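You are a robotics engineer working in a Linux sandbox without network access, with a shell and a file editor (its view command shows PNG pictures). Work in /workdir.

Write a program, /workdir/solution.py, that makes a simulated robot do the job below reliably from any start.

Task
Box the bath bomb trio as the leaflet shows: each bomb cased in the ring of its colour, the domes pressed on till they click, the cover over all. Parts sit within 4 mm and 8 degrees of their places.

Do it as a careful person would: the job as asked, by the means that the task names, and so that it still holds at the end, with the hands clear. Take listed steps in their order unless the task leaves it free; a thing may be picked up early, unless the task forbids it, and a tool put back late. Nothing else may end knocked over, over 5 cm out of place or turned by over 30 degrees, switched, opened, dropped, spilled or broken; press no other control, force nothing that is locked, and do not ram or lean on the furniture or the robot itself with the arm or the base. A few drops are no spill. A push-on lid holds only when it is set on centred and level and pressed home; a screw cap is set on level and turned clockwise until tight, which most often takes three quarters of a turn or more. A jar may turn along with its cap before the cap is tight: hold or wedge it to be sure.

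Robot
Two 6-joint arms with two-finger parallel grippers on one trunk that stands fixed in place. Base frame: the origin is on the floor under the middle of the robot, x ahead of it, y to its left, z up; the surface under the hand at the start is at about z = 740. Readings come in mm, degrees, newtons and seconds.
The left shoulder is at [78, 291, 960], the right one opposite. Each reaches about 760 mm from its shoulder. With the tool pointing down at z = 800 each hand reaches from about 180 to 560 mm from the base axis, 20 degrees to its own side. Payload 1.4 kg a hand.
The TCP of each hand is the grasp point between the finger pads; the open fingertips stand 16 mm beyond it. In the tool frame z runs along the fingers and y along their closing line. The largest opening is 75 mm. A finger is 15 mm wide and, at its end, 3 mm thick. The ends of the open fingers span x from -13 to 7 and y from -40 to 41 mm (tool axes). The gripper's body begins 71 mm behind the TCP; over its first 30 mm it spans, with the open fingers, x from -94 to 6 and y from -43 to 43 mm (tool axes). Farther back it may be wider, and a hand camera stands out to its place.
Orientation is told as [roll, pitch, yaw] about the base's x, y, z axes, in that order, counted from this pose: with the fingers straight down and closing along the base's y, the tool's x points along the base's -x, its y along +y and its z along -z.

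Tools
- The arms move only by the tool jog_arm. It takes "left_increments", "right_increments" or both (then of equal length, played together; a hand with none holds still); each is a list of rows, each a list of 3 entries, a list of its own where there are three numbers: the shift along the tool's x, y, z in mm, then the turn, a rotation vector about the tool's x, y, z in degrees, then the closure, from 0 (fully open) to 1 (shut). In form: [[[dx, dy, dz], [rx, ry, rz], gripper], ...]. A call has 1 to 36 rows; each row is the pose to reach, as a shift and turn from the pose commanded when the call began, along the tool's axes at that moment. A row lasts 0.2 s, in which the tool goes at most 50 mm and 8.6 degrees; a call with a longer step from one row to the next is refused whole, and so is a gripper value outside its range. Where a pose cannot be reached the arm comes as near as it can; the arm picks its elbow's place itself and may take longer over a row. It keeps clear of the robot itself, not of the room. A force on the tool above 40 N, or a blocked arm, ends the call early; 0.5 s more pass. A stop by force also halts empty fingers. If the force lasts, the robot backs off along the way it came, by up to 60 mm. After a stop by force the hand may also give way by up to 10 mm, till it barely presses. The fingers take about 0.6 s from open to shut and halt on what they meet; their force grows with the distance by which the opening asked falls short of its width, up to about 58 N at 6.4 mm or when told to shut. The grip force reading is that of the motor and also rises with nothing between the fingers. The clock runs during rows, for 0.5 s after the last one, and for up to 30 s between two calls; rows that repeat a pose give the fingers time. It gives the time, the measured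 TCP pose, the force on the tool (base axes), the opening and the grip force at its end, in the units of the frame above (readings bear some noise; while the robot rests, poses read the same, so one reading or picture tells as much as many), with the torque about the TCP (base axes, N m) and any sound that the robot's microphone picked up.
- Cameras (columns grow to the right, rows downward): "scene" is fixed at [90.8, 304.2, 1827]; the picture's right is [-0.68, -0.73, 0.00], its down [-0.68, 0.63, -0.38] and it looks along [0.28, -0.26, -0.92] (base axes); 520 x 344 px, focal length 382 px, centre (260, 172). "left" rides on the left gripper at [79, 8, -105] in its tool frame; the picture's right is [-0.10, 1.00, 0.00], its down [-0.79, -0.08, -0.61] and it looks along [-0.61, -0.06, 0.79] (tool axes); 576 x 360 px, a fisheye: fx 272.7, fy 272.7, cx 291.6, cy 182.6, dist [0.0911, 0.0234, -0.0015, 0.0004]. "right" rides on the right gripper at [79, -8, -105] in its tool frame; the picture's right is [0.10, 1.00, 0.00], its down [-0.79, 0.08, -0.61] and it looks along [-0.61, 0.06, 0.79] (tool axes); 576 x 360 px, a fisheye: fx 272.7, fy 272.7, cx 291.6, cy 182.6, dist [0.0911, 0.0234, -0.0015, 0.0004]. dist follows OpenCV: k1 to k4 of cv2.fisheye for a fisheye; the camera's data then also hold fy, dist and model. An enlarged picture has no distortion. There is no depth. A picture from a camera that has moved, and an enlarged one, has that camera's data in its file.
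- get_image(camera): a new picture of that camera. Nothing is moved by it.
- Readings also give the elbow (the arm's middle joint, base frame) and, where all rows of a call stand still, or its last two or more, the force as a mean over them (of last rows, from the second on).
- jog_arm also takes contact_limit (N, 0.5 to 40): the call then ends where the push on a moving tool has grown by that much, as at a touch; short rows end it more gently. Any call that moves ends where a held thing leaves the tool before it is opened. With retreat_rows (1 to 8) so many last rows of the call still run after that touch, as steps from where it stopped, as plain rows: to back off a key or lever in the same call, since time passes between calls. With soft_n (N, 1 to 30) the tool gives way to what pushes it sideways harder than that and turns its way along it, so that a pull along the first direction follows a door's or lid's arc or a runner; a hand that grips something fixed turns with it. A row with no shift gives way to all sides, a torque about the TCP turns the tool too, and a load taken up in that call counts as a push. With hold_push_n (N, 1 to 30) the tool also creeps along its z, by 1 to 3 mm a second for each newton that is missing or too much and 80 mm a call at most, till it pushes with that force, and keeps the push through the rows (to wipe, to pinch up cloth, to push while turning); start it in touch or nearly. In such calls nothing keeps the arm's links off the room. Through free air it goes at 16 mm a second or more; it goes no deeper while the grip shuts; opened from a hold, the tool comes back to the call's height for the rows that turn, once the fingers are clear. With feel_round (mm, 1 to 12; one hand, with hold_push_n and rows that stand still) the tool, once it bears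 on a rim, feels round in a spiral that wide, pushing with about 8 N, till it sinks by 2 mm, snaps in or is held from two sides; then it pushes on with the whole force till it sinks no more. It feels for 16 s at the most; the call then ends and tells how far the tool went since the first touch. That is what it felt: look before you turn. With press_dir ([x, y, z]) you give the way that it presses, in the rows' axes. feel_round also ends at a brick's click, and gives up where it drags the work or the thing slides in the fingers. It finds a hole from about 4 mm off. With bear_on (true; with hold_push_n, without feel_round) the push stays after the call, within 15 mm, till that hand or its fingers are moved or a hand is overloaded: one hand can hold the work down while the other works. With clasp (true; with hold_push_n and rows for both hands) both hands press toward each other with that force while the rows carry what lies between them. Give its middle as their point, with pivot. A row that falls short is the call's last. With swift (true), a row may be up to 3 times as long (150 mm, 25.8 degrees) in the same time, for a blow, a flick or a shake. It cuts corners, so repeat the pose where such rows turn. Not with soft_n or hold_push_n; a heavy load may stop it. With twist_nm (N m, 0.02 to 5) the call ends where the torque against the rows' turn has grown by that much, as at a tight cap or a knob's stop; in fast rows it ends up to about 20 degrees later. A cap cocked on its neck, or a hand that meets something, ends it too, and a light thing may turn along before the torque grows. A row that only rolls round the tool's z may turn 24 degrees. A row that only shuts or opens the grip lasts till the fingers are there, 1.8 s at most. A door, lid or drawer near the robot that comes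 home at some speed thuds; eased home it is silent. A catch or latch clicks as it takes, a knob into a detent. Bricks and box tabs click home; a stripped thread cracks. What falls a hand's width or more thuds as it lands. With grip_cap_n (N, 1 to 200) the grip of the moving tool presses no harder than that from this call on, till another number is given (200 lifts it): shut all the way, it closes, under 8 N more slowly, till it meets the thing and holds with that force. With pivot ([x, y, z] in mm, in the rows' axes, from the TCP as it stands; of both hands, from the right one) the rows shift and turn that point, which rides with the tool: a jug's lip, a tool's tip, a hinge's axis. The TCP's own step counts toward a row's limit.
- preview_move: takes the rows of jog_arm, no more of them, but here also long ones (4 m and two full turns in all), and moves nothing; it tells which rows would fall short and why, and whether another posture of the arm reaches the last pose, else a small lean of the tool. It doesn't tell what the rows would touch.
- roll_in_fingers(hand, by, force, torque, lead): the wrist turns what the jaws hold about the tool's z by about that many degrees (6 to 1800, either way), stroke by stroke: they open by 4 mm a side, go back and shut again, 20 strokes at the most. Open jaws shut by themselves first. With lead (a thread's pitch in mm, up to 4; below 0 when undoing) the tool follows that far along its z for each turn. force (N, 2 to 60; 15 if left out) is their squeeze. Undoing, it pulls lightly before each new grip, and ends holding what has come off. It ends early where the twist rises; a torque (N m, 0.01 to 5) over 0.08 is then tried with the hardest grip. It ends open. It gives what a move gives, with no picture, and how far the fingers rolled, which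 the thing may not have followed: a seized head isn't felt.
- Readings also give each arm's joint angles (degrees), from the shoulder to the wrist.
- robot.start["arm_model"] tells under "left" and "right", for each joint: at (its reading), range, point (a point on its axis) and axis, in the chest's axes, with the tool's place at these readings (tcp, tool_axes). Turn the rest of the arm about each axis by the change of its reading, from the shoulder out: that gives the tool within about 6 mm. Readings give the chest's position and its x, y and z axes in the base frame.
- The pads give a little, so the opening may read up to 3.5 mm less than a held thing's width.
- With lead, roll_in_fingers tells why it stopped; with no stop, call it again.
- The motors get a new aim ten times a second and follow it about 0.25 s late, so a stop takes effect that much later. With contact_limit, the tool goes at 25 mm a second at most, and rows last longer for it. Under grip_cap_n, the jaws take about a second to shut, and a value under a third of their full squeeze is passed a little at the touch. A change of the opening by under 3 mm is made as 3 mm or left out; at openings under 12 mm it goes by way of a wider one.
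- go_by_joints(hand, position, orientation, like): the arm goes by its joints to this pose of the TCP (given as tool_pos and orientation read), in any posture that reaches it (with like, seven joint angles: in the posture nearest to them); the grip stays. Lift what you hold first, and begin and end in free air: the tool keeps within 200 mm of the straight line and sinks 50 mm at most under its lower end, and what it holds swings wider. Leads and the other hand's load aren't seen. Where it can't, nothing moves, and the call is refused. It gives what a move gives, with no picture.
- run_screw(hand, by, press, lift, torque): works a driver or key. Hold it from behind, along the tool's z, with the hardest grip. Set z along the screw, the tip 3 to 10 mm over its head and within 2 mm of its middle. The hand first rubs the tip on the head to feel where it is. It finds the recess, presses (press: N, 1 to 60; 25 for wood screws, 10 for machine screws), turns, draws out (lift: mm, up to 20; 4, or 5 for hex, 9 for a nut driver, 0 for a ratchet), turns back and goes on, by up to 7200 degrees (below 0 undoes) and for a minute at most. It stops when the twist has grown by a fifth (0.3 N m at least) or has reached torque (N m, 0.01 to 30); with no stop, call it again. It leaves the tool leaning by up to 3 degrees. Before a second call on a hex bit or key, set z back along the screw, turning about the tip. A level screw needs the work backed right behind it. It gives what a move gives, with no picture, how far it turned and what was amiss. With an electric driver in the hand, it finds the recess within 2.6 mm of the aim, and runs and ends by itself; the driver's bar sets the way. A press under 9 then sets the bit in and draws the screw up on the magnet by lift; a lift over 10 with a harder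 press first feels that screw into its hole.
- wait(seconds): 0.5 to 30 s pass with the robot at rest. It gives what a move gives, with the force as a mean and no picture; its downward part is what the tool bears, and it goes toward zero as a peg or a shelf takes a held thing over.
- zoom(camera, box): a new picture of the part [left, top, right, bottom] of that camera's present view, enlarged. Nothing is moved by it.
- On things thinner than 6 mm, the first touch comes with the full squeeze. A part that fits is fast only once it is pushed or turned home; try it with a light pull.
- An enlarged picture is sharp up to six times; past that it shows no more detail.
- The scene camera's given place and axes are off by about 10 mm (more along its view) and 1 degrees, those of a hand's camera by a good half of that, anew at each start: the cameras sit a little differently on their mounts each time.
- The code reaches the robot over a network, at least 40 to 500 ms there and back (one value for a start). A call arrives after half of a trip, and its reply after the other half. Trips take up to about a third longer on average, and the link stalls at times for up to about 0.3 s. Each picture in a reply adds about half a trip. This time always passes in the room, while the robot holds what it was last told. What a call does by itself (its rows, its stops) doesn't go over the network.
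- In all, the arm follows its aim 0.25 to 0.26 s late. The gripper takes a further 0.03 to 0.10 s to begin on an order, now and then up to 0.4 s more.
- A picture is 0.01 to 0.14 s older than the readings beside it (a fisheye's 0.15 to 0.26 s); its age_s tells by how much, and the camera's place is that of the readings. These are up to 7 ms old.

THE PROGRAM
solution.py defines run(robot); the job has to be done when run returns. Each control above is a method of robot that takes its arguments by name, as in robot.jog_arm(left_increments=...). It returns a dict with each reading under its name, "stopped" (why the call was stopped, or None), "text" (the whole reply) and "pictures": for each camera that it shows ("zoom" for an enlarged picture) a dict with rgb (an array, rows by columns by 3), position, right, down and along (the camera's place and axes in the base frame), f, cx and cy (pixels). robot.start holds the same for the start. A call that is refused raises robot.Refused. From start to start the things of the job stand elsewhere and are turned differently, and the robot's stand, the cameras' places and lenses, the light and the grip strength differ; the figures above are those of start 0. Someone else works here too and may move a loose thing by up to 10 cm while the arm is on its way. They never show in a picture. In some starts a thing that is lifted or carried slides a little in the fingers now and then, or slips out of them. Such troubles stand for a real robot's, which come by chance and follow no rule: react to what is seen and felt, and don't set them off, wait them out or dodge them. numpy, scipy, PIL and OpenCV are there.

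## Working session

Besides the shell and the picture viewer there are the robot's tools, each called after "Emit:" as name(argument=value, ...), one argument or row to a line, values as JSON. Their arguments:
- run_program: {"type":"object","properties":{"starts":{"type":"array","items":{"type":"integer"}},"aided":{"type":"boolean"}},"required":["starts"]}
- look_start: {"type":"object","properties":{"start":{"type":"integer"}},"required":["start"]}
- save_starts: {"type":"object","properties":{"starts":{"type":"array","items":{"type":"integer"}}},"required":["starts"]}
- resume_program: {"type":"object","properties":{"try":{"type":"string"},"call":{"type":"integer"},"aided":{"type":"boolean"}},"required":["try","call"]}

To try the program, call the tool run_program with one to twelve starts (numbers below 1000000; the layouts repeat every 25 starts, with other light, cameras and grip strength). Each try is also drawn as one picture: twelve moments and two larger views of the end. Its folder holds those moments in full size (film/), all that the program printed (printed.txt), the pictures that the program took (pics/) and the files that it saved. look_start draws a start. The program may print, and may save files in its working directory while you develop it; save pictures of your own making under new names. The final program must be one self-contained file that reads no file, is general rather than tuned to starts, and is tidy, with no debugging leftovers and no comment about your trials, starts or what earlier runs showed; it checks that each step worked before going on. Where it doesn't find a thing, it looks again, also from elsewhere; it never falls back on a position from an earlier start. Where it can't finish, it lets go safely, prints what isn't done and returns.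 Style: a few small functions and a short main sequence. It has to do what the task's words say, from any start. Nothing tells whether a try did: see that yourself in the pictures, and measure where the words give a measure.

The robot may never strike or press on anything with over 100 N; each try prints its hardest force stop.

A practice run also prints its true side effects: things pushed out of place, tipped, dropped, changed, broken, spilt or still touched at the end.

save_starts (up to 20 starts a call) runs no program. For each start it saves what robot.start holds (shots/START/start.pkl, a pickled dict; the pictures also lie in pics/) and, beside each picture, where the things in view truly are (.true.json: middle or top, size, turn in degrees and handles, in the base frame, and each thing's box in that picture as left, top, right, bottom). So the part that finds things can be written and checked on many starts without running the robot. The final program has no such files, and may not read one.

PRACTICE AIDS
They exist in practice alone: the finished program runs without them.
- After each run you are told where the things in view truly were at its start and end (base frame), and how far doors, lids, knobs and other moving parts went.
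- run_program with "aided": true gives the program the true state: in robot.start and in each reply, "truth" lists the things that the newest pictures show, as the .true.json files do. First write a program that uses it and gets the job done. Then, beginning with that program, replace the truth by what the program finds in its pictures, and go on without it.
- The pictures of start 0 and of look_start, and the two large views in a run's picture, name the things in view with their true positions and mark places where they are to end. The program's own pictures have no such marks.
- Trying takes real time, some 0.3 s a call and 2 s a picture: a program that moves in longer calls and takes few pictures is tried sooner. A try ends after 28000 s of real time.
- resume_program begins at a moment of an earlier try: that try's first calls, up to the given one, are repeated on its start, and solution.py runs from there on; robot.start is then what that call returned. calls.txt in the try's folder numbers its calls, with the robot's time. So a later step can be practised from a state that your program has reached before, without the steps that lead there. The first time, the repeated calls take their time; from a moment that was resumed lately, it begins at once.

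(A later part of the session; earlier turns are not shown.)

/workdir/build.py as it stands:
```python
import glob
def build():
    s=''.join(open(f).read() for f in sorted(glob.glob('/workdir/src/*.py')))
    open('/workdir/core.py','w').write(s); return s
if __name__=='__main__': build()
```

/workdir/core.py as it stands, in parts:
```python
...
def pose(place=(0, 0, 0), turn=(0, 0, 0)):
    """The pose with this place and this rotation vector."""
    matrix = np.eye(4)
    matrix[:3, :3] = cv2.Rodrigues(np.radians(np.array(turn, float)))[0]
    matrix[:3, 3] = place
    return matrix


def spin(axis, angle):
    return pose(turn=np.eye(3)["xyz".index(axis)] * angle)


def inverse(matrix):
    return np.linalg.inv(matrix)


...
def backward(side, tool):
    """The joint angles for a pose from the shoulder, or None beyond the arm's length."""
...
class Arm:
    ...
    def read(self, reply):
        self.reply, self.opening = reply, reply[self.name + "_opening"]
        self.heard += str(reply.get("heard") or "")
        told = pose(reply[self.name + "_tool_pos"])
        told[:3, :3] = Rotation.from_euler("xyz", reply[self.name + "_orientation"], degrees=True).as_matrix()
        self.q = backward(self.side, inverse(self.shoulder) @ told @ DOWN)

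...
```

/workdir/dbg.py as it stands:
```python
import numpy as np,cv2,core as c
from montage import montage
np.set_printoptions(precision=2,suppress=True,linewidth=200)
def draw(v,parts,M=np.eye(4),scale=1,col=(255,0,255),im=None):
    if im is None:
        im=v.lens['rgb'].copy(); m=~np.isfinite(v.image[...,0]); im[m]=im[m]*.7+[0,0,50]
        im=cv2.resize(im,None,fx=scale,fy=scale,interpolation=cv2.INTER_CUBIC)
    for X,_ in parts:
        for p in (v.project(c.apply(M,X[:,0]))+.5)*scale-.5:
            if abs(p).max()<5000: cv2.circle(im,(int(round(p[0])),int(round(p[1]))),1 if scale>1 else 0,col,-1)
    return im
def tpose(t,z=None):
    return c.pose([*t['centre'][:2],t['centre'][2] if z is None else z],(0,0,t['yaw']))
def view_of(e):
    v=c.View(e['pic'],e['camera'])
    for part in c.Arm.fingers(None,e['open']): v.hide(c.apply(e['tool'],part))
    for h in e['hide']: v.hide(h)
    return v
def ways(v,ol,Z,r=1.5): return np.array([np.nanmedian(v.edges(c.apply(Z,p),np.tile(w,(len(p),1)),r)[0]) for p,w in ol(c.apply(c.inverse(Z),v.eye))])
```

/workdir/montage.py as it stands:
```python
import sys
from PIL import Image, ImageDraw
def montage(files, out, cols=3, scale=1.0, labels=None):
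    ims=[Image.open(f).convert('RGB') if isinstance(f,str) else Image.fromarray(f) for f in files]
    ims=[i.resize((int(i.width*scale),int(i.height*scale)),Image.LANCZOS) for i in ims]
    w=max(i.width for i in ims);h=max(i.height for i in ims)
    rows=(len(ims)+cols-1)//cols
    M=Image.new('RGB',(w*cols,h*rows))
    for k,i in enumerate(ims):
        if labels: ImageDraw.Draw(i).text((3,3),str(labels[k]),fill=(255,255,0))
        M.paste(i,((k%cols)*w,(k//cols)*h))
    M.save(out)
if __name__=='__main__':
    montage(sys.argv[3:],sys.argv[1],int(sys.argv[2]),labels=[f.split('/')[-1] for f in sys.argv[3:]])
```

```bash
cd /workdir; cat src/c_things.py
```

```text
# ---------------------------------------------------------------- the things

# What marks an edge: the weights of a step in red, green and blue, and of a step of any kind.
BRIGHT = np.array([0.7, 0.7, 0.7, 0])
ANY = np.array([0, 0, 0, 2.5])
GOLD = np.array([1.5, 1.5, -3, 0])
RIBBON = np.array([2.4, -0.7, -1.7, 0])
HUES = {"orange": np.array([2.5, -1, -1.5, 0]), "purple": np.array([1.5, -3, 1.5, 0]),
        "green": np.array([-0.5, 2.5, -2, 0])}
# The logarithms of red over green and of green over blue.
TINTS = {"orange": (0.43, 0.75), "purple": (0.32, -0.36), "green": (-0.19, 0.6), "orange bomb": (0.54, 1.05),
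         "purple bomb": (0.35, -0.45), "green bomb": (-0.2, 0.7), "ribbon": (0.85, 1.1), "mat": (-0.27, 0.05)}


def facing(curve, eye, limit):
    """The part of a level circle on the eye's side; with the eye mirrored, the far part."""
    return curve[curve[:, 0, :2] @ eye[:2] > limit * norm(curve[0, 0, :2]) * norm(eye[:2])]


def tray_outline(eye):
    parts = [(circle(radius) + (offset, 0, 0), BRIGHT) for offset in RINGS.values() for radius in (32.15, -24.75)]
    for turn, out, half in ((0, 104, 36), (90, 36, 104), (180, 104, 36), (270, 36, 104)):
        beyond = apply(spin("z", -turn), eye)[0] - out
        ledge, depth = (5, -18) if beyond > 5 else (5, -12) if -beyond < eye[2] * 5 / 12 else (0, 0)
        edge = segment((out + ledge, -half, depth), (out + ledge, half, depth), 4)
        parts.append((apply(spin("z", turn), edge), -1.5 * BRIGHT))
    return parts


def cup_outline(eye):
    return [(facing(circle(25.7, 0, 90), -eye, 0.3), ANY), (circle(-23.4, 0, 90), BRIGHT + ANY / 2),
            (facing(circle(25.7, 0, 45), eye, 0.3), ANY * 1.5)]


def dome_outline(eye):
    return [(facing(circle(29.4, 0, 120), eye, 0.2), GOLD), (facing(circle(-29.4, 5, 120), eye, 0.2), GOLD),
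            (facing(circle(29.4, 5, 120), -eye, 0.2), GOLD * 1.5)]


def bomb_outline(colour):
    def outline(eye):
        share = 22.45 / norm(eye)
        toward = spin("z", heading(eye)) @ spin("y", np.degrees(np.arccos(eye[2] / norm(eye))))
        return [(apply(toward, circle(22.45 * np.sqrt(1 - share ** 2), 22.45 * share, 90)), HUES[colour])]
    return outline


def cover_outline(eye):
    edges = []
    for turn, end, first in ((0, 108, 45), (180, 108, 45), (90, 40, 18), (270, 40, 18)):
        corners = [(first, -8, 66), (end, -8, 66), (end, 8, 66), (first, 8, 66)]
        if apply(spin("z", -turn), eye)[0] > end + 15:
            corners[2:2] = [(end, -8, 0), (end, 8, 0)]
        edges += [apply(spin("z", turn), segment(*ends)) for ends in zip(corners, corners[1:])]
    return [(edge, RIBBON) for edge in edges]


def lathed(*profile):
    return np.concatenate([circle(radius, height, 20)[:, 0] for radius, height in profile])


def block(length, width, low, high):
    axes = [np.linspace(a, b, int((b - a) / 9) + 2) for a, b in ((-length, length), (-width, width), (low, high))]
    return grid(*axes).reshape(-1, 3)


@dataclass
class Kind:
    """What the things of one kind look like and how they are handled. Heights are those of the origin."""
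    outline: object
    body: np.ndarray    # points that fill out its shape
    freedom: tuple      # how far a fit may shift and turn it
    rest: float         # over the mat, when it stands there
    seat: float         # over the tray's top, when it is in its place
    entry: float        # over its seat, where it first meets what holds it
    release: float      # over its seat, where the fingers open
    pinch: float        # the grip's height over the origin
    widths: dict        # the opening that it fills, by the turn of the grip


ROUND, BALL, BOX = (10, 10, 10, 6, 6, 0.1), (10, 10, 10, 0.01, 0.01, 0.01), (12, 12, 12, 4, 4, 5)
TRAY_BODY = block(109, 41, -18, 0)
BOMB_BODY = lathed((8, -22), (19, -14), (23.5, 0), (21, 10), (15, 18), (6, 23))
KINDS = {
    "cup": Kind(cup_outline, lathed((14, -28), (25, -16), (28, -8), (28, 1)), ROUND, 28, 16, 2, -1.5, -4, {0: 52}),
    "dome": Kind(dome_outline, lathed((30.5, -3), (30.5, 6), (27, 15), (20, 24), (8, 31)), ROUND,
                 2.3, 13.3, 5, -2, 8.5, {0: 57}),
    "cover": Kind(cover_outline, np.r_[block(108, 40, 0, 66), block(36, 10, 66, 84)], BOX,
                  0, -12, 12, -1, 76, {0: 20, 90: 71}),
    **{f"{colour} bomb": Kind(bomb_outline(colour), BOMB_BODY, BALL, 22.5, 14, 11, 11, 1, {0: 44}) for colour in RINGS},
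}


@dataclass(eq=False)
class Thing:
    name: str
    place: np.ndarray
    clicked: bool = False

    @property
    def kind(self):
        return KINDS[self.name]

    @property
    def body(self):
        return apply(self.place, self.kind.body)


# ---------------------------------------------------------------- finding things from above

NEAR = grid(np.arange(-120, 121, 2), np.arange(-120, 121, 2)) @ (1, 1j)    # a filter's places, as complex numbers


def tint(above, name, spread=0.16):
    """How well each pixel has this tint, from 0 to 1."""
    red, green, blue = np.moveaxis(above, -1, 0)
    red_green, green_blue = TINTS[name]
    return np.exp(-((red - green - red_green) ** 2 + (green - blue - green_blue) ** 2 / 4) / (2 * spread ** 2))


def mean_over(image, weights):
    """The weighted mean round each pixel; what isn't seen counts as nothing."""
    return cv2.filter2D(np.nan_to_num(image), -1, weights / abs(weights).sum(), borderType=cv2.BORDER_CONSTANT)


def band(inner, outer):
    return (abs(NEAR) >= inner) & (abs(NEAR) <= outer)


def peaks(scores, least):
    """The cells that score best in their neighbourhood, the best first."""
    cells = np.argwhere((scores == maximum_filter(scores, 25)) & (scores > least))
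    return sorted(map(tuple, cells), key=lambda cell: -scores[cell])


def spot_tray(view):
    """The likeliest pose of three coloured rings in a row, or None."""
    above = view.from_above(TRAY_TOP)
    bright = (above.mean(2) - 4.1).clip(0, 0.4) / 0.4
    rings = {}
    for colour in RINGS:
        coloured = tint(above, colour) * bright
        rings[colour] = np.max([mean_over(coloured, band(25 * size, 31 * size)) - mean_over(coloured, band(0, 21 * size))
                                - mean_over(coloured, band(35 * size, 41 * size)) for size in (0.88, 1, 1.13)], 0)
    best, found = 0.0, None
    arms = np.concatenate([circle(radius / 2, count=120)[:, 0, :2] for radius in range(58, 80, 2)])
    for cell in peaks(rings["purple"], 0.05):
        scores = rings["purple"][cell] + sum(map_coordinates(rings[colour], (cell + way * arms).T, order=1)
                                             for colour, way in (("green", 1), ("orange", -1)))
        if scores.max() > best:
            best, arm = scores.max(), arms[scores.argmax()]
            sight = np.r_[TABLE[cell], TRAY_TOP] - view.eye
            found = pose(view.eye + sight * 34 / norm(arm), (0, 0, heading(arm)))
    return found


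def spot_bombs(view):
    above = view.from_above(MAT + 22)
    for colour in RINGS:
        coloured = tint(above, f"{colour} bomb", 0.18)
        for cell in peaks(mean_over(coloured, band(0, 20)) - mean_over(coloured, band(36, 46)), 0.4)[:2]:
            yield [Thing(f"{colour} bomb", pose((*TABLE[cell], MAT + 22)))]


def spot_cases(view):
    """Round things, each as a cup and as a dome."""
    above = view.from_above(MAT + 15)
    slopes = np.nan_to_num(cv2.Sobel(above, -1, 0, 1) + 1j * cv2.Sobel(above, -1, 1, 0)) / 8
    grain = (slopes ** 2).sum(2) / ((abs(slopes) ** 2).sum(2) + 0.03 ** 2)
    radial = band(22, 33) * np.exp(2j * np.angle(NEAR))
    for cell in peaks(mean_over(grain.real, radial.real) + mean_over(grain.imag, radial.imag), 0.6)[:12]:
        point = np.r_[TABLE[cell], MAT + 15]
        yield [Thing(name, pose(view.slide(point, MAT + KINDS[name].rest))) for name in ("cup", "dome")]


def spot_covers(view):
    ribbon = tint(view.from_above(MAT + 66), "ribbon", 0.2)
    scores = []
    for yaw in range(0, 180, 5):
        local = NEAR * np.exp(-1j * np.radians(yaw))
        along, aside = abs(local.real), abs(local.imag)
        cross = (along < 108) & (aside < 8) | (along < 8) & (aside < 40)
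        beside = (along > 14) & (along < 130) & (aside > 14) & (aside < 40) | (along > 114) & (aside < 14)
        scores.append(mean_over(ribbon, cross / cross.sum() - beside / beside.sum()) * 2)
    for cell in peaks(np.max(scores, 0), 0.3)[:2]:
        yield [Thing("cover", pose((*TABLE[cell], MAT), (0, 0, 5 * np.argmax(scores, 0)[cell])))]
```

```bash
cd /workdir; cat src/d_arm.py
```

```text
# ---------------------------------------------------------------- the arms

SAG = np.array([0, -0.2, -0.2, 0, 0, 0])    # a joint's aim, less its angle, where nothing pulls at it
PINCH = pose((1, 0, 10))                    # where the pads grip, in the tool's frame
FINGER = np.array([[(x, y, z) for x in (7.5, back) for y in (-0.5, thick)]
                   for back, thick, z in ((-7.5, 3.5, 16.5), (-32, 7.5, -10), (-94, 27, -48))])
CAMERA = grid((67, 91), (-20, 20), (-117, -93)).reshape(-1, 3)


class Trouble(Exception):
    """A step didn't go as it should."""


def leaning(lean):
    """The tool's pose from its pinch, with the fingers leaning forward and closing sideways."""
    return spin("y", 180 - lean) @ inverse(PINCH)


def finger_parts(opening):
    """The corners of the fingers' convex parts, in the tool's frame."""
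    return [(FINGER[k:k + 2].reshape(-1, 3) + (0, opening / 2, 0)) * (1, side, 1) for side in (1, -1) for k in (0, 1)]


def hand_points(opening):
    return np.concatenate([CAMERA, *(np.linspace(part[:4], part[4:], 6).reshape(-1, 3) for part in finger_parts(opening))])


def friction(q):
    """How far each joint's aim must lead it before it moves; the shoulder's grows with its load."""
    upper, fore, hand = np.sin(np.radians(np.cumsum(q[1:4]) - (0, 14, 0)))
    return np.array([0.55, 0.55 + 0.97 * upper + 0.63 * fore + 0.22 * hand, 1.03, 1.28, 1.2, 0.88])


class Arm:
    """One arm: its corrected kinematics, its moves and its camera."""

    def __init__(self, robot, name):
        self.robot, self.name, self.side = robot, name, SIDE[name]
        self.shoulder = pose((60, 300 * self.side, 960))
        self.errors = np.zeros(12)    # of the arm's base (shift, turn) and of its six joints
        self.doubt = np.diag(np.square([30, 30, 20, 2.5, 2.5, 4, 0.1, 3, 3, 3, 3, 3.0]))
        self.lens = robot.start["pictures"][name]
        self.closure, self.heard, self.aim = 0.0, "", None
        self.read(robot.start)
        self.mount = inverse(self.aim_for(self.q)) @ camera_pose(self.lens)

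    def read(self, reply):
        self.reply, self.opening = reply, reply[self.name + "_opening"]
        self.heard += str(reply.get("heard") or "")
        told = pose(reply[self.name + "_tool_pos"])
        told[:3, :3] = Rotation.from_euler("xyz", reply[self.name + "_orientation"], degrees=True).as_matrix()
        self.q = backward(self.side, inverse(self.shoulder) @ told @ DOWN)

    def aim_for(self, q):
        return self.shoulder @ forward(self.side, q)

    def tool_at(self, q, errors):
        return self.shoulder @ pose(errors[:3], errors[3:6]) @ forward(self.side, q + errors[6:])

    @property
    def tool(self):
        return self.tool_at(self.q, self.errors)

    @property
    def pinch(self):
        return (self.tool @ PINCH)[:3, 3]

    def bearing(self, place):
        return heading(place[:3, 3] - self.shoulder[:3, 3])

    def joints_for(self, tool):
        """The joint readings at which the tool truly has this pose, or None out of reach."""
        q = backward(self.side, inverse(self.shoulder @ pose(self.errors[:3], self.errors[3:6])) @ tool)
        if q is None:
            return None
        q = q - self.errors[6:]
        return q if (q > JOINT_LOW).all() and (q < JOINT_HIGH).all() else None

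    def is_easy(self, tool):
        """Whether the pose is well within reach, with the camera clear of the robot's chest."""
        q = self.joints_for(tool)
        return q is not None and q[2] > 34 and apply(self.aim_for(q), CAMERA)[:, 0].min() > 155

    def within_reach(self, tool):
        """The pose, with the fingers leaning as much farther out as the arm needs to get there."""
        radial = pose(tool[:3, 3], (0, 0, self.bearing(tool)))
        tools = (radial @ spin("y", -lean) @ inverse(radial) @ tool for lean in range(0, 30, 2))
        return next((leant for leant in tools if self.joints_for(leant) is not None), tool)

    def calibrate(self, seen, known):
        """Correct the arm's errors by a thing of known pose that its camera has just seen."""
        held = inverse(self.tool) @ seen

        def miss(errors):
            return twist(inverse(known) @ self.tool_at(self.q, errors) @ held)

        self.doubt += np.diag(np.square([0.4, 0.4, 0.4, 0.03, 0.03, 0.03, 0, 0.03, 0.03, 0.05, 0.05, 0.05]))
        before = self.errors
        for _ in range(3):
            slope = slope_of(miss, self.errors)
            spread = slope @ self.doubt @ slope.T + np.diag(np.square([1, 1, 1, 0.5, 0.4, 0.3]))
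            gain = self.doubt @ slope.T @ np.linalg.inv(spread)
            self.errors = before - gain @ (miss(self.errors) + slope @ (before - self.errors))
        self.doubt -= gain @ slope @ self.doubt
        return self.tool @ held

    def take_aim(self, lift=0):
        """Give the robot a known aim, from which the rows of later calls count."""
        aim = raised(self.aim_for(self.q + SAG), lift)
        turn = Rotation.from_matrix((aim @ DOWN)[:3, :3]).as_euler("xyz", degrees=True)
        self.read(self.robot.go_by_joints(hand=self.name, position=aim[:3, 3].tolist(), orientation=turn.tolist(),
                                          like=self.reply[self.name + "_joint angles"]))
        self.aim = aim

    def jog(self, steps, **options):
        rows = [[step[:3].tolist(), step[3:].tolist(), self.closure] for step in steps]
        self.read(self.robot.jog_arm(**{self.name + "_increments": rows}, **options))
        if self.reply["stopped"]:
            self.aim = None
            raise Trouble(self.reply["stopped"])

    def play(self, aims):
        """Send joint aims, one a row, with more rows wherever a step would be too long."""
        if self.aim is None:
            self.take_aim()
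        poses, last = [], self.aim
        for aim in map(self.aim_for, aims):
            step = twist(inverse(last) @ aim)
            count = int(max(norm(step[:3]) / 48, norm(step[3:]) / 8.2)) + 1
            poses += [last @ pose(*np.split(step * (k + 1) / count, 2)) for k in range(count)]
            last = aim
        for first in range(0, len(poses), 36):
            part = poses[first:first + 36]
            self.jog([twist(inverse(self.aim) @ aim) for aim in part])
            self.aim = part[-1]

    def path(self, goal, speed):
        """Joint angles, one a row, along a straight way that bends round the shoulder."""
        start, end = (forward(self.side, q)[:3, 3] for q in (self.q, goal))
        nearest = min(norm(start[:2]), norm(end[:2]), 300)
        count = int(max(norm(end - start) / speed * 7.5, abs(goal - self.q).max() / 4.5)) + 1
        for share in 0.5 - 0.5 * np.cos(np.pi * np.arange(1, count + 1) / count):
            q, point = self.q + share * (goal - self.q), start + share * (end - start)
            point[:2] *= max(1, nearest / norm(point[:2]))
            tool = forward(self.side, q)
            tool = spin("z", heading(point) - heading(tool[:, 3])) @ tool
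            tool[:3, 3] = point
            straight = backward(self.side, tool)
            yield q if straight is None else straight

    def follow(self, way):
        """Go through these joint angles, each joint's aim leading it by its friction, and come to rest."""
        way = np.array([self.q, *way])
        lead, aims = (way[-1] - self.q).clip(-0.1, 0.1) * 10, []
        for before, q in zip(way, way[1:]):
            lead = (lead + 10 * (q - before)).clip(-1, 1)
            aims.append(q + SAG + friction(q) * lead)
        rest = way[-1] + SAG
        self.play([aims[0] - way[1] + way[0], *aims, aims[-1], aims[-1], (aims[-1] + rest) / 2, rest])

    def move(self, tool, speed=180):
        goal = self.joints_for(tool)
        if goal is None:
            raise Trouble(f"the {self.name} hand can't reach there")
        if abs(self.q - goal).max() > 0.3:
            self.follow(self.path(goal, speed))
        if abs(self.q - goal).max() > 5:
            self.aim = None
            raise Trouble(f"the {self.name} arm fell short")

    def rise(self, height, speed=90):
        self.move(self.within_reach(raised(self.tool, height)), speed)

    def miss(self, q, held, goal):
        """How far a pose that rides with the tool is from its goal: along x, y and z, and in heading."""
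        place = self.tool_at(q, self.errors) @ held
        return np.r_[place[:3, 3] - goal[:3, 3], twist(place @ inverse(goal))[5]]

    def settle(self, held, goal, height=0.0, across=0.7, turn=5.0):
        """Bring what rides with the tool so high over its goal that the shoulder alone can lower it there.

        Joints stick and slip, so as few are moved as will do. Tells whether any had to."""
        for count in range(6):
            off, slope = self.miss(self.q, held, goal), slope_of(lambda q: self.miss(q, held, goal), self.q)
            off -= slope[:, 1] / slope[2, 1] * (height + np.clip(off[2] - height, -1.2, 1.2) * (height > 0))
            wrong = np.array([*[norm(off[:2]) > across] * 2, abs(off[2]) > 1.2, abs(off[3]) > turn])
            if not wrong.any():
                break
            axes = wrong | (True, True, False, False)
            joints = np.array([3, 4, 1, 5])[axes]
            step = np.zeros(6)
            step[joints] = -np.linalg.lstsq(slope[axes][:, joints], off[axes], rcond=None)[0].clip(-2, 2)
            self.follow([self.q + step * (abs(step) > 0.1)])
        return count > 0

    def sink(self, held, goal, depth):
        """Lower what rides with the tool to this depth under its goal, by the shoulder alone."""
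        slope = slope_of(lambda q: self.miss(q, held, goal), self.q)
        step = np.eye(6)[1] * (-depth - self.miss(self.q, held, goal)[2]) / slope[2, 1]
        self.follow([self.q + step / 2, self.q + step])

    def grip(self, opening):
        self.closure = float(1 - min(opening, 75) / 75)
        self.jog([np.zeros(6)], grip_cap_n=15)

    def press(self, force):
        """Push straight down with this force."""
        self.jog([np.zeros(6)] * 12, hold_push_n=force, press_dir=(-self.tool[2, :3]).tolist())
        self.aim = None

    def look(self, points=None):
        """A view from the hand, enlarged to these points, with the fingers blanked out."""
        camera = self.tool @ self.mount
        if points is None:
            picture = self.robot.get_image(camera=self.name)["pictures"][self.name]
        else:
            pixels = View(self.lens, camera).project(points).clip(0, (576, 360))
            half = np.clip(np.ptp(pixels, axis=0).max() / 2, 48, 180)
            middle = ((pixels.min(0) + pixels.max(0)) / 2).clip(half, (576 - half, 360 - half))
            box = np.r_[middle - half, middle + half].round().astype(int).tolist()
            picture = self.robot.zoom(camera=self.name, box=box)["pictures"]["zoom"]
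        view = View(picture, camera)
        for part in finger_parts(self.opening):
            view.hide(apply(self.tool, part))
        return view

    def find_mount(self, views):
        """Correct the camera's place on the hand by where it shows the open fingertips."""
        view = View(self.lens, self.mount)
        brightest = np.max([other.lens["rgb"].max(2) for other in views], 0).astype(np.float32)
        tips, seen = np.array([(7, -39, 16.0), (7, 39, 16.0)]), []
        for tip in tips:
            pixel = view.project(tip)
            along = pixel - view.project(tip + (0, np.sign(tip[1]) * 2, -20))
            along /= norm(along)
            patch = pixel + grid(np.arange(-48, 30, 0.2), np.arange(-30, 30, 0.2)) @ (along, along[::-1] * (-1, 1))
            shade = sample(brightest, patch)
            dark, light = np.percentile(shade[:40], 10), np.median(shade[250:])
            finger = cv2.morphologyEx(np.uint8(shade < dark + min((light - dark) / 2, 30)), cv2.MORPH_OPEN,
                                      np.ones((15, 15)))
            labels = cv2.connectedComponents(finger)[1]
            rows, columns = np.nonzero(labels == np.bincount(labels[:30][finger[:30] > 0], minlength=1).argmax())
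            seen.append(patch[rows.max(), round(columns[rows > rows.max() - 20].mean())])

        def shifted(change):
            return self.mount @ pose(change[:3], (0, 0, change[3]))

        def miss(change):
            view.camera = shifted(change)
            return (view.project(tips) - seen).ravel()

        change = np.zeros(4)
        for _ in range(4):
            change -= np.linalg.solve(slope_of(miss, change), miss(change))
        if norm(change[:3]) < 25 and abs(change[3]) < 3:
            self.mount = shifted(change)
```

```bash
cd /workdir; cat src/e_job.py; cat spy.py sh.py
```

```text
# ---------------------------------------------------------------- what is where

PARK = (250, 450, 1000, 0)    # x, y, z and lean of the left hand; the right one mirrors it
LOOKOUTS = [(260, 400, 990, -3), (420, 420, 1010, 0), (400, 140, 1020, 0), (260, 130, 990, -3), (540, 420, 1010, 12),
            (340, 270, 980, 0), (330, 540, 960, 0), (440, 270, 1020, 8), (250, 280, 1000, -8)]


class Scene:
    """What the hands' cameras have found out about the tray and the things."""

    def __init__(self, robot):
        self.arms = [Arm(robot, name) for name in SIDE]
        self.tray = None
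        self.loose, self.boxed = [], []    # the places of boxed things are in the tray's frame
        self.mat = np.zeros(TABLE.shape[:2])

    def things(self):
        return self.loose + [Thing(thing.name, self.tray @ thing.place) for thing in self.boxed]

    def on_tray(self, place):
        return (abs((inverse(self.tray) @ place)[:2, 3]) < (109, 41)).all()

    def travel(self, arm, tool, load=None):
        """Go to a pose, high enough over the things on the way."""
        start = arm.tool
        points = np.concatenate([[(*start[:2, 3], TRAY_TOP)], *(thing.body for thing in self.things())])
        way = cKDTree(np.linspace(start[:2, 3], tool[:2, 3], 40))
        hang = 20 if load is None else start[2, 3] - load.body[:, 2].min()
        level = points[way.query(points[:, :2])[0] < 110 + (load is not None) * 30, 2].max() + hang + 22
        if norm(start[:2, 3] - tool[:2, 3]) > 25 or norm(twist(inverse(start) @ tool)[3:]) > 10:
            arm.rise(max(level - start[2, 3], 0))
            arm.move(arm.within_reach(raised(tool, max(level - tool[2, 3], 0))))
        arm.move(tool)

    def use(self, arm):
        """Get the other arm out of this one's way."""
        for other in self.arms:
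            if other is not arm:
                self.go(other, *PARK)

    def go(self, arm, x, y, z, lean):
        tool = pose((x, y * arm.side, z)) @ spin("y", 180 - lean)
        if norm(arm.tool[:3, 3] - tool[:3, 3]) > 40:
            self.travel(arm, arm.within_reach(tool))

    def read_tray(self, arm, guess, spread, things):
        view = arm.look(apply(guess, TRAY_BODY))
        for thing in things:
            if thing.name != "cover":
                view.hide(thing.body)
        return locate(view, tray_outline, guess, BOX, spread)

    def find_tray(self, arm):
        """The tray's pose, if this arm's camera shows it anywhere."""
        guess = spot_tray(arm.look())
        if guess is not None:
            score, seen = self.read_tray(arm, guess, 20, [Thing(thing.name, guess @ thing.place) for thing in self.boxed])
            if score > 0.7 and abs(seen[2, 3] - TRAY_TOP) < 70:
                return seen
        return None

    def see_tray(self, arm, part):
        """Measure the tray under a part. Corrects the arm by it, or the tray's known place if it has been moved."""
        score, seen = self.read_tray(arm, self.tray, 9, [*self.things(), part])
        if score < (0.45 if part.name == "cover" else 0.6):
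            seen = self.find_tray(arm)
        if seen is None:
            raise Trouble("the tray isn't seen where it was")
        off = twist(inverse(self.tray) @ seen)
        if norm(off[:2]) > 15 or abs(off[5]) > 4:
            self.tray = levelled(seen, TRAY_TOP)
        return arm.calibrate(seen, self.tray)

    def calibrate(self, arm):
        """Find the camera's mount and the tray, then the arm's errors by views of the tray from several sides."""
        self.use(arm)
        views, seen = [], None
        for lookout in LOOKOUTS:
            self.go(arm, *lookout)
            views.append(arm.look())
            if len(views) == 4:
                arm.find_mount(views)
            if len(views) >= 4 and (seen := self.find_tray(arm)) is not None:
                break
        else:
            raise Trouble("the tray isn't found")
        if self.tray is None:
            self.tray = levelled(seen, TRAY_TOP)
        arm.calibrate(seen, self.tray)
        for back, height, swing in ((70, 230, 0), (70, 140, -25), (30, 110, 0), (90, 170, 25)):
            place = pose(self.tray[:3, 3], (0, 0, arm.bearing(self.tray))) @ pose((-back, 0, height), (0, 0, swing))
            tools = (place @ leaning(lean) for lean in range(10, 35, 5))
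            arm.move(arm.within_reach(next(filter(arm.is_easy, tools), place @ leaning(25))))
            if (seen := self.find_tray(arm)) is not None:
                arm.calibrate(seen, self.tray)

    def scan(self, arm, tray_too):
        """Note the things that the hand's camera shows and that aren't known yet."""
        view = arm.look()
        radius = 1.3 * (view.eye[2] - MAT)
        self.mat = np.fmax(self.mat, tint(view.from_above(MAT), "mat") * (norm(TABLE - view.eye[:2]) < radius))
        for guesses in (*spot_bombs(view), *spot_covers(view), *spot_cases(view)):
            point = guesses[0].place[:3, 3]
            if (norm(point[:2] - view.eye[:2]) < radius and (tray_too or not self.on_tray(guesses[0].place))
                    and all(norm(thing.place[:2, 3] - point[:2]) > 30 for thing in self.loose)):
                self.identify(arm, guesses)

    def identify(self, arm, guesses):
        """Take a close look at something, and note it as what fits it well."""
        view = arm.look(np.concatenate([guess.body for guess in guesses]))
        fits = [(*locate(view, guess.kind.outline, guess.place, guess.kind.freedom, 24), guess) for guess in guesses]
        score, place, guess = max(fits, key=lambda found: found[0])
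        known = any(thing.name == guess.name and norm(thing.place[:3, 3] - place[:3, 3]) < 25 for thing in self.things())
        if score > 0.6 and -25 < place[2, 3] - guess.kind.rest - MAT < 45 and not known:
            self.loose.append(Thing(guess.name, place))

    def survey(self, wanted, near=None):
        """Look round till all the wanted things are known; first from the lookouts nearest to a place."""
        stops = [(arm, lookout) for part in (LOOKOUTS[:4], LOOKOUTS[4:]) for arm in self.arms for lookout in part]
        if near is not None:
            stops.sort(key=lambda stop: norm(near[:2, 3] - (stop[1][0] + 30, stop[1][1] * stop[0].side)))
        for arm, lookout in stops:
            names = [thing.name for thing in self.loose]
            if all(names.count(name) >= wanted.count(name) for name in wanted):
                break
            self.use(arm)
            self.go(arm, *lookout)
            self.scan(arm, near is not None)

    def measure(self, arm, thing, spread, held=False):
        """Take a thing's place from a close look; one that isn't there is forgotten. Cups and domes give in the grip."""
        kind = thing.kind
        squash = (1, min(arm.opening / kind.widths[0], 1) if held and kind.freedom is ROUND else 1, 1)
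        view = arm.look(apply(thing.place, kind.body + np.sign(kind.body) * (spread + 4)))
        score, thing.place = locate(view, lambda eye: [(curve * squash, colour) for curve, colour in kind.outline(eye)],
                                    thing.place, kind.freedom, spread)
        if score < 0.45:
            self.loose = [other for other in self.loose if other is not thing]
            raise Trouble(f"the {thing.name} isn't seen where it should be")

    def free_places(self, name):
        """Places on the bare mat where a thing of this kind could be set down."""
        kind = KINDS[name]
        room = distance_transform_edt(self.mat > 0.5) * 2
        others = cKDTree(np.concatenate([apply(self.tray, TRAY_BODY), *(thing.body for thing in self.things())])[:, :2])
        for x, y in TABLE[::20, ::20][room[::20, ::20] > 42]:
            for yaw in range(0, 180, 30) if kind.freedom is BOX else (0,):
                place = pose((x, y, MAT + kind.rest), (0, 0, yaw))
                points = apply(place, kind.body)[:, :2]
                if (map_coordinates(room, (points - TABLE[0, 0]).T / 2, order=0).min() > 10
                        and others.query(points)[0].min() > 25):
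                    yield place


# ---------------------------------------------------------------- the job

@dataclass
class Stance:
    """A way to hold a thing at a place."""
    cost: float
    arm: Arm
    place: np.ndarray    # the thing's pose, turned as the hand needs it
    hold: np.ndarray     # the tool's pose in the thing's frame
    width: float


@dataclass
class Load:
    """A thing in the fingers."""
    thing: Thing
    held: np.ndarray     # its pose in the tool's frame
    stance: Stance       # how and where it was taken


class Job(Scene):
    """The steps of the boxing."""

    def __init__(self, robot):
        super().__init__(robot)
        self.load = None
        self.last = None     # where the last thing was handled
        self.failures = 0
        self.chance = np.random.default_rng(0)

    def stances(self, name, place):
        """The best stance at a place for each arm, turn of the grip and lean of the hand."""
        kind, best = KINDS[name], {}
        bodies = [thing.body for thing in self.things() if norm(thing.place[:2, 3] - place[:2, 3]) > 15]
        others = cKDTree(np.concatenate([apply(self.tray, TRAY_BODY - (0, 0, 30 * self.on_tray(place))), *bodies]))
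        for arm, turn, lean in product(self.arms, kind.widths, range(0, 50, 5)):
            hold = pose((0, 0, kind.pinch), (0, 0, turn)) @ leaning(lean)
            hand = hand_points(min(kind.widths[turn] + 16, 75))
            yaws = (heading(place[:, 0]) + np.array([0, 180]) if kind.freedom is BOX
                    else arm.bearing(place) + np.arange(-75, 76, 15))
            for yaw in yaws:
                swing = (yaw + turn - arm.bearing(place) + 180) % 360 - 180
                tool = turned(place, yaw) @ hold
                if abs(swing) < 100 and arm.is_easy(tool) and arm.is_easy(raised(tool, 60)):
                    gap = others.query(apply(tool, hand))[0].min()
                    cost = ((lean - 15) / 12) ** 2 + (swing / 60) ** 2 + (max(18 - gap, 0) / 4) ** 2 + turn / 90
                    cost += self.failures * self.chance.uniform(0, 3)
                    key = arm, turn, lean * (kind.freedom is not BALL)
                    if key not in best or cost < best[key].cost:
                        best[key] = Stance(cost, arm, turned(place, yaw), hold, kind.widths[turn])
        return best

    @staticmethod
    def best_pair(picks, drops):
        """The cost and the stances of the best way to take a thing at one place and set it at another."""
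        return min([(0.6 * picks[key].cost + drops[key].cost, picks[key], drops[key]) for key in picks if key in drops],
                   key=lambda pair: pair[0], default=(np.inf, None, None))

    def plan(self, thing, drops):
        """How to take a thing and where to set it: at its goal, or at a place from which that is easier."""
        picks = self.stances(thing.name, thing.place)
        cost, pick, drop = self.best_pair(picks, drops)
        direct = True
        if cost > min([stance.cost for stance in drops.values()], default=np.inf) + 5:
            for place in self.free_places(thing.name):
                between = self.stances(thing.name, place)
                first, second = self.best_pair(picks, between), self.best_pair(between, drops)
                if (total := 0.5 * first[0] + second[0] + 2 + norm(place[:3, 3] - thing.place[:3, 3]) / 300) < cost:
                    cost, pick, drop, direct = total, first[1], first[2], False
        if pick is None:
            raise Trouble(f"no hand can bring the {thing.name} to its place")
        return pick, drop, direct

    def take(self, thing, stance):
        """Home in on a thing, grip it and lift it."""
        arm, hold, thing.place = stance.arm, stance.hold, stance.place
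        self.use(arm)
        self.travel(arm, raised(thing.place @ hold, 60))
        self.measure(arm, thing, 24)
        arm.move(raised(thing.place @ hold, 22))
        self.measure(arm, thing, 9)
        arm.grip(stance.width + 16)
        arm.settle(PINCH, raised(thing.place @ hold @ PINCH, 22), across=1.3, turn=2)
        arm.move(thing.place @ hold, 50)
        for _ in range(3):
            self.measure(arm, thing, 5)
            if not arm.settle(PINCH, thing.place @ hold @ PINCH, across=1.3, turn=2):
                break
        self.loose.remove(thing)
        stance.place = thing.place
        self.load = Load(thing, inverse(arm.tool) @ thing.place, stance)
        arm.grip(0)
        arm.rise(30, 60)
        self.check_load()

    def check_load(self):
        """See that the thing is still in the fingers, and how it lies there."""
        thing, arm = self.load.thing, self.load.stance.arm
        if abs(arm.opening - self.load.stance.width) > 9:
            raise Trouble(f"the {thing.name} isn't in the fingers")
        thing.place = arm.tool @ self.load.held
        self.measure(arm, thing, 9, held=True)
        self.load.held = inverse(arm.tool) @ thing.place

    def let_go(self):
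        thing, arm = self.load.thing, self.load.stance.arm
        thing.place, self.load = arm.tool @ self.load.held, None
        self.loose.append(thing)
        arm.grip(arm.opening + 15)
        arm.rise(40, 60)
        arm.grip(75)

    def set_down(self, place):
        """Put the load down and open the fingers."""
        arm, tool = self.load.stance.arm, place @ inverse(self.load.held)
        self.travel(arm, raised(tool, 25), self.load.thing)
        arm.move(raised(tool, -4), 40)
        self.let_go()

    def put(self, stance):
        """Bring the load over its seat, line it up by sight, lower it and let go."""
        arm, load, kind = stance.arm, self.load, self.load.thing.kind
        seat = inverse(self.tray) @ stance.place
        self.travel(arm, raised(stance.place @ inverse(load.held), 70 if kind.freedom is BOX else 50), load.thing)
        for height in (kind.entry + 18, kind.entry + 4, None, None, None):
            self.check_load()
            goal = self.see_tray(arm, load.thing) @ seat
            if height:
                arm.move(raised(goal @ inverse(load.held), height), 60)
            if (height or 0) < kind.entry + 5:
                moved = arm.settle(load.held, raised(goal, kind.entry), 4, turn=0.3 if kind.freedom is BOX else 5)
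                if not height and not moved:
                    break
        arm.sink(load.held, raised(goal, kind.entry), min(4, kind.entry - kind.release))
        if kind.entry - kind.release > 4:
            arm.move(raised(goal @ inverse(load.held), kind.release), 25)
        self.let_go()

    def sits(self, arm, thing, seat):
        """Whether a look shows the thing level in its seat."""
        self.measure(arm, thing, 12)
        in_hand = inverse(arm.tool) @ thing.place
        place = inverse(self.see_tray(arm, thing)) @ arm.tool @ in_hand
        thing.place = self.tray @ place
        return norm(place[:3, 3] - seat[:3, 3]) < 3 and tilt(place) < 5

    def press_home(self, dome):
        """Press on a dome's top with the fingertips till it clicks. Gives the arm that did."""
        stance = min(self.stances("dome", dome.place).values(), key=lambda stance: stance.cost)
        arm, tips, top = stance.arm, pose((4, 0, 16)), stance.place @ stance.hold
        self.use(arm)
        self.travel(arm, raised(top, 50))
        self.measure(arm, dome, 12)
        top[:3, 3] = dome.place[:3, 3] + (0, 0, 28)
        arm.grip(20)
        arm.move(raised(top @ inverse(tips), 6), 60)
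        arm.settle(tips, top, 5, 1.0)
        arm.heard = ""
        for force in (24, 32):
            if not arm.heard:
                arm.press(force)
        dome.clicked = dome.clicked or bool(arm.heard)
        arm.take_aim(lift=30)
        arm.grip(75)
        return arm

    def try_to_box(self, name, seat):
        """One go at getting a thing into its seat. Gives the thing if it sits there now."""
        self.survey([name], self.last)
        things = [thing for thing in self.loose if thing.name == name]
        if not things:
            raise Trouble(f"no {name} is found")
        thing = min(things, key=lambda thing: norm(thing.place[:2, 3] - (self.tray @ seat)[:2, 3]))
        self.last = thing.place
        pick, drop, direct = self.plan(thing, self.stances(name, self.tray @ seat))
        self.take(thing, pick)
        if thing.kind.freedom is BALL:
            self.load.held[:3, :3] = drop.hold[:3, :3].T
        if not direct:
            self.set_down(drop.place)
            return None
        self.put(drop)
        if not self.sits(drop.arm, thing, seat):
            raise Trouble(f"the {name} doesn't sit right")
        if name == "dome" and not (self.sits(self.press_home(thing), thing, seat) and thing.clicked):
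            raise Trouble("the dome isn't home")
        return thing

    def recover(self):
        """After a trouble: put back what is still held, and bring the hands up."""
        if self.load and self.load.stance.arm.opening > 12:
            self.set_down(self.load.stance.place)
        self.load = None
        for arm in self.arms:
            arm.rise(max(860 - arm.tool[2, 3], 0))
            arm.grip(75)

    def box(self, name, ring):
        seat = pose((RINGS[ring], 0, KINDS[name].seat))
        self.failures = 0
        for _ in range(8):
            try:
                if thing := self.try_to_box(name, seat):
                    self.loose.remove(thing)
                    self.boxed.append(Thing(name, seat))
                    return
            except Trouble as trouble:
                print(f"{name}, {ring} ring: {trouble}")
                self.failures += 1
                self.recover()
        raise Trouble(f"the {name} won't go into its place")


def run(robot):
    steps = [(name.format(ring), ring) for name in ("cup", "{} bomb", "dome") for ring in RINGS] + [("cover", "purple")]
    job = Job(robot)
    try:
        for arm in job.arms:
            job.calibrate(arm)
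        job.survey([name for name, _ in steps])
        while steps:
            job.box(*steps[0])
            steps.pop(0)
    except Trouble as trouble:
        print(f"Stopped: {trouble}. Not done:", ", ".join(f"{name} ({ring} ring)" for name, ring in steps))
    job.use(None)
"""dev: logs what core does, with the truth beside it where the run is aided"""
import sys,time,pickle,functools,traceback
from dbg import *
S=dict(n=0,t=0,truth=[],all={},views=[],job=None)
def log(*a):
    with open('log.txt','a') as f: print('%4d'%S['t'],*a,file=f)
class Rob:
    def __init__(s,r): s.r=r; s.start=r.start; s.Refused=r.Refused; s.calls=0; s.note(r.start)
    def note(s,r):
        S['t']=r.get('time',S['t'])
        if r.get('pictures'): S['truth']=r.get('truth',[])
        if r.get('heard'): log('   HEARD',r['heard'])
        if r.get('stopped'): log('   STOPPED',r['stopped'])
    def __getattr__(s,n):
        def f(**k):
            s.calls+=1
            try: r=getattr(s.r,n)(**k)
            except s.Refused as e: log('   REFUSED',n,e); raise
            s.note(r); return r
        return f
def fmt(P,yaw=False): return '(%.1f %.1f %.1f|%.1f %.1f%s)'%(*P[:3,3],*(P[:2,2]*57.3),'|%.1f'%c.heading(P[:,0]) if yaw else '')
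def true_near(name,p):
    key={'bomb':'small'}.get(name.split()[-1],name.split()[-1]); T=[t for t in S['truth'] if key in t['name']]
    if not T: return ''
    t=min(T,key=lambda t:c.norm(np.array(t['centre'][:2])-p[:2])); o='T%s t%d'%(tuple(int(x) for x in t['centre']),t['tilt'])
    if key in('tray','cover'): o+=' y%d'%t['yaw']
    Y=[y for y in S['truth'] if 'tray' in y['name']]
    if Y and key!='tray':
        l=c.apply(c.inverse(tpose(Y[0],764)),t['centre'])
        if abs(l[0])<120 and abs(l[1])<50: o+=' rel(%.1f %.1f)'%(l[0],l[1])
    return o
_locate=c.locate
def locate(view,outline,guess,freedom,spread):
    g,P=_locate(view,outline,guess,freedom,spread); fr=sys._getframe(1)
    while fr.f_code.co_name.startswith('<'): fr=fr.f_back
    who=fr.f_code.co_name; name=(fr.f_locals['thing'].name if who=='measure' else None) or {c.tray_outline:'tray'}.get(outline) or [k for k,v in c.KINDS.items() if v.outline is outline][0]
    S['n']+=1; tag=who[:4]+'_'+name.replace(' ','')
    cv2.imwrite('d%03d_%s.jpg'%(S['n'],tag),draw(view,outline(c.apply(c.inverse(P),view.eye)),P,col=(0,0,255) if name=='cover' else (255,0,255))[::-1,::-1,::-1])
    arm=fr.f_locals.get('arm'); S['views'].append(dict(n=S['n'],who=who,name=name,pic={**view.lens,'rgb':cv2.imencode('.png',view.lens['rgb'])[1]},nan=np.packbits(np.isnan(view.image[...,0])),camera=view.camera,guess=guess,spread=spread,P=P,g=g,tool=arm.tool,open=arm.opening,held=fr.f_locals.get('held'),truth=S['truth']))
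    d=c.twist(c.inverse(guess)@P)
    log('   %3d'%S['n'],tag,'%.2f'%g,fmt(P,name in('tray','cover')),'d(%.1f %.1f %.1f)'%tuple(d[:3]),('op%.1f'%arm.opening if fr.f_locals.get('held') else ''),true_near(name,P[:3,3]))
    return g,P
c.locate=locate
def wrap(cls,name,before=None,after=None):
    f=getattr(cls,name)
    def g(self,*a,**k):
        if before: log(before(self,*a,**k))
        r=f(self,*a,**k)
        if after: log(after(self,r,*a,**k))
        return r
    setattr(cls,name,g)
def st(s): return '%s r%d lean%d swing%d c%.1f w%d'%(s.arm.name[0],c.norm(s.place[:2,3]-s.arm.shoulder[:2,3]),np.degrees(np.arccos(-s.hold[2,2]))+.5,(c.heading(-(s.place@s.hold)[:,0])-s.arm.bearing(s.place)+180)%360-180,s.cost,s.width)
wrap(c.Job,'box',before=lambda j,n,r:'BOX %s %s call %d cpu %d'%(n,r,j.arms[0].robot.calls,time.process_time()))
wrap(c.Job,'plan',after=lambda j,r,*a:' PLAN %s -> %s %s'%(st(r[0]),st(r[1]),'' if r[2] else 'RELAY %s'%fmt(r[1].place,1)))
wrap(c.Job,'sits',after=lambda j,r,a,t,s:' SEAT %s %s %s'%(t.name,fmt(c.inverse(s)@c.inverse(j.tray)@t.place,t.name=='cover'),r))
wrap(c.Job,'recover',before=lambda j:' TROUBLE %s'%(sys.exc_info()[1],))
wrap(c.Scene,'calibrate',after=lambda j,r,a:' CALIB %s %s'%(a.name,a.errors.round(1)))
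wrap(c.Scene,'survey',after=lambda j,r,*a:' LOOSE %s'%' '.join(t.name[:3]+str(t.place[:2,3].round().astype(int)) for t in j.loose) if len(a)==1 else '')
wrap(c.Arm,'sink',before=lambda a,h,g,d:'  over %s'%a.miss(a.q,h,g).round(1),after=lambda a,r,h,g,d:'  sunk %s'%a.miss(a.q,h,g).round(1))
wrap(c.Job,'let_go',before=lambda j:'  release at %s'%(fmt(c.inverse(j.tray)@j.load.stance.arm.tool@j.load.held)))
wrap(c.Arm,'press',before=lambda a,f:'  press from %s'%a.pinch.round(1),after=lambda a,r,f:'  pressed %s %s F%s'%(f,a.pinch.round(1),a.reply[a.name+'_force']))
def run(robot):
    try: c.run(Rob(robot)); log('END cpu %d'%time.process_time())
    except BaseException: log('CRASH',traceback.format_exc()); raise
    finally: pickle.dump(S['views'],open('views.pkl','wb'))
import sys,glob
from montage import montage
run=glob.glob(f'/workdir/runs/{sys.argv[1]}')[0]
F=[sorted(glob.glob(f'{run}/d{int(n):02d}_*.png')+glob.glob(f'{run}/d{int(n):03d}_*.jpg'))[0] for n in sys.argv[2].split(',')]
montage(F,'/workdir/v/a.png',cols=int(sys.argv[3]) if len(sys.argv)>3 else 3,scale=float(sys.argv[4]) if len(sys.argv)>4 else .8,labels=[f.split('/')[-1] for f in F])
```

```bash
cd /workdir; cat > t12.py <<'E'
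import core as c, numpy as np
sh=c.pose((60,300,960))
def q(x,y,z,lean):
    return c.backward(1,c.inverse(sh)@c.pose((x,y,z))@c.spin('y',180-lean))
for L in [(260, 400, 990, -3), (420, 420, 980, 8), (400, 140, 980, 8), (260, 130, 990, -3), (500, 420, 980, 22),
            (340, 270, 980, 0), (330, 540, 960, 0), (440, 270, 980, 12), (240, 280, 970, -8),(480,160,970,22)]:
    Q=q(*L); print(L, None if Q is None else Q.round(0))
E
python3 t12.py; cat dbg.py; cat truths.py | head -40
```

```text
(260, 400, 990, -3) [-22.   1. 102.  80.  91. -22.]
(420, 420, 980, 8) [-18.  27.  71.  75.  88. -17.]
(400, 140, 980, 8) [24. 26. 72. 75. 93. 24.]
(260, 130, 990, -3) [34.  8. 95. 80. 88. 34.]
(500, 420, 980, 22) [-16.  32.  64.  63.  84. -15.]
(340, 270, 980, 0) [ 5. 12. 92. 77. 90.  5.]
(330, 540, 960, 0) [-37.  28.  74.  78.  90. -37.]
(440, 270, 980, 12) [ 4. 23. 76. 69. 91.  4.]
(240, 280, 970, -8) [  5.  -3. 112.  79.  89.   5.]
(480, 160, 970, 22) [19. 28. 72. 59. 97. 18.]
import numpy as np,cv2,core as c
from montage import montage
np.set_printoptions(precision=2,suppress=True,linewidth=200)
def draw(v,parts,M=np.eye(4),scale=1,col=(255,0,255),im=None):
    if im is None:
        im=v.lens['rgb'].copy(); m=~np.isfinite(v.image[...,0]); im[m]=im[m]*.7+[0,0,50]
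        im=cv2.resize(im,None,fx=scale,fy=scale,interpolation=cv2.INTER_CUBIC)
    for X,_ in parts:
        for p in (v.project(c.apply(M,X[:,0]))+.5)*scale-.5:
            if abs(p).max()<5000: cv2.circle(im,(int(round(p[0])),int(round(p[1]))),1 if scale>1 else 0,col,-1)
    return im
def tpose(t,z=None):
    return c.pose([*t['centre'][:2],t['centre'][2] if z is None else z],(0,0,t['yaw']))
def view_of(e):
    v=c.View(e['pic'],e['camera'])
    for part in c.Arm.fingers(None,e['open']): v.hide(c.apply(e['tool'],part))
    for h in e['hide']: v.hide(h)
    return v
def ways(v,ol,Z,r=1.5): return np.array([np.nanmedian(v.edges(c.apply(Z,p),np.tile(w,(len(p),1)),r)[0]) for p,w in ol(c.apply(c.inverse(Z),v.eye))])
import json,numpy as np
def load(s):
    things={}
    for c in ['scene','left','right']:
        for t in json.load(open(f'/workdir/shots/{s}/pics/000_{c}.true.json'))['things']: things[(t['name'],tuple(t['centre']))]=t
    return list(things.values())
```

```bash
cd /workdir; python3 - <<'E'
import re
s=open('src/e_job.py').read()
old=s[s.index("LOOKOUTS = ["):s.index("class Scene")]
new='''LOOKOUTS = [(260, 400, 990, -3), (420, 420, 990, 6), (400, 140, 990, 6), (260, 130, 990, -3), (500, 420, 980, 22),
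            (340, 270, 980, 0), (330, 540, 960, 0), (480, 160, 970, 22), (240, 280, 970, -8)]


'''
s=s.replace(old,new)
open('src/e_job.py','w').write(s)
E
python3 build.py; cat solution.py
```

```text
import sys; sys.path.insert(0,'/workdir')
from spy import run
```

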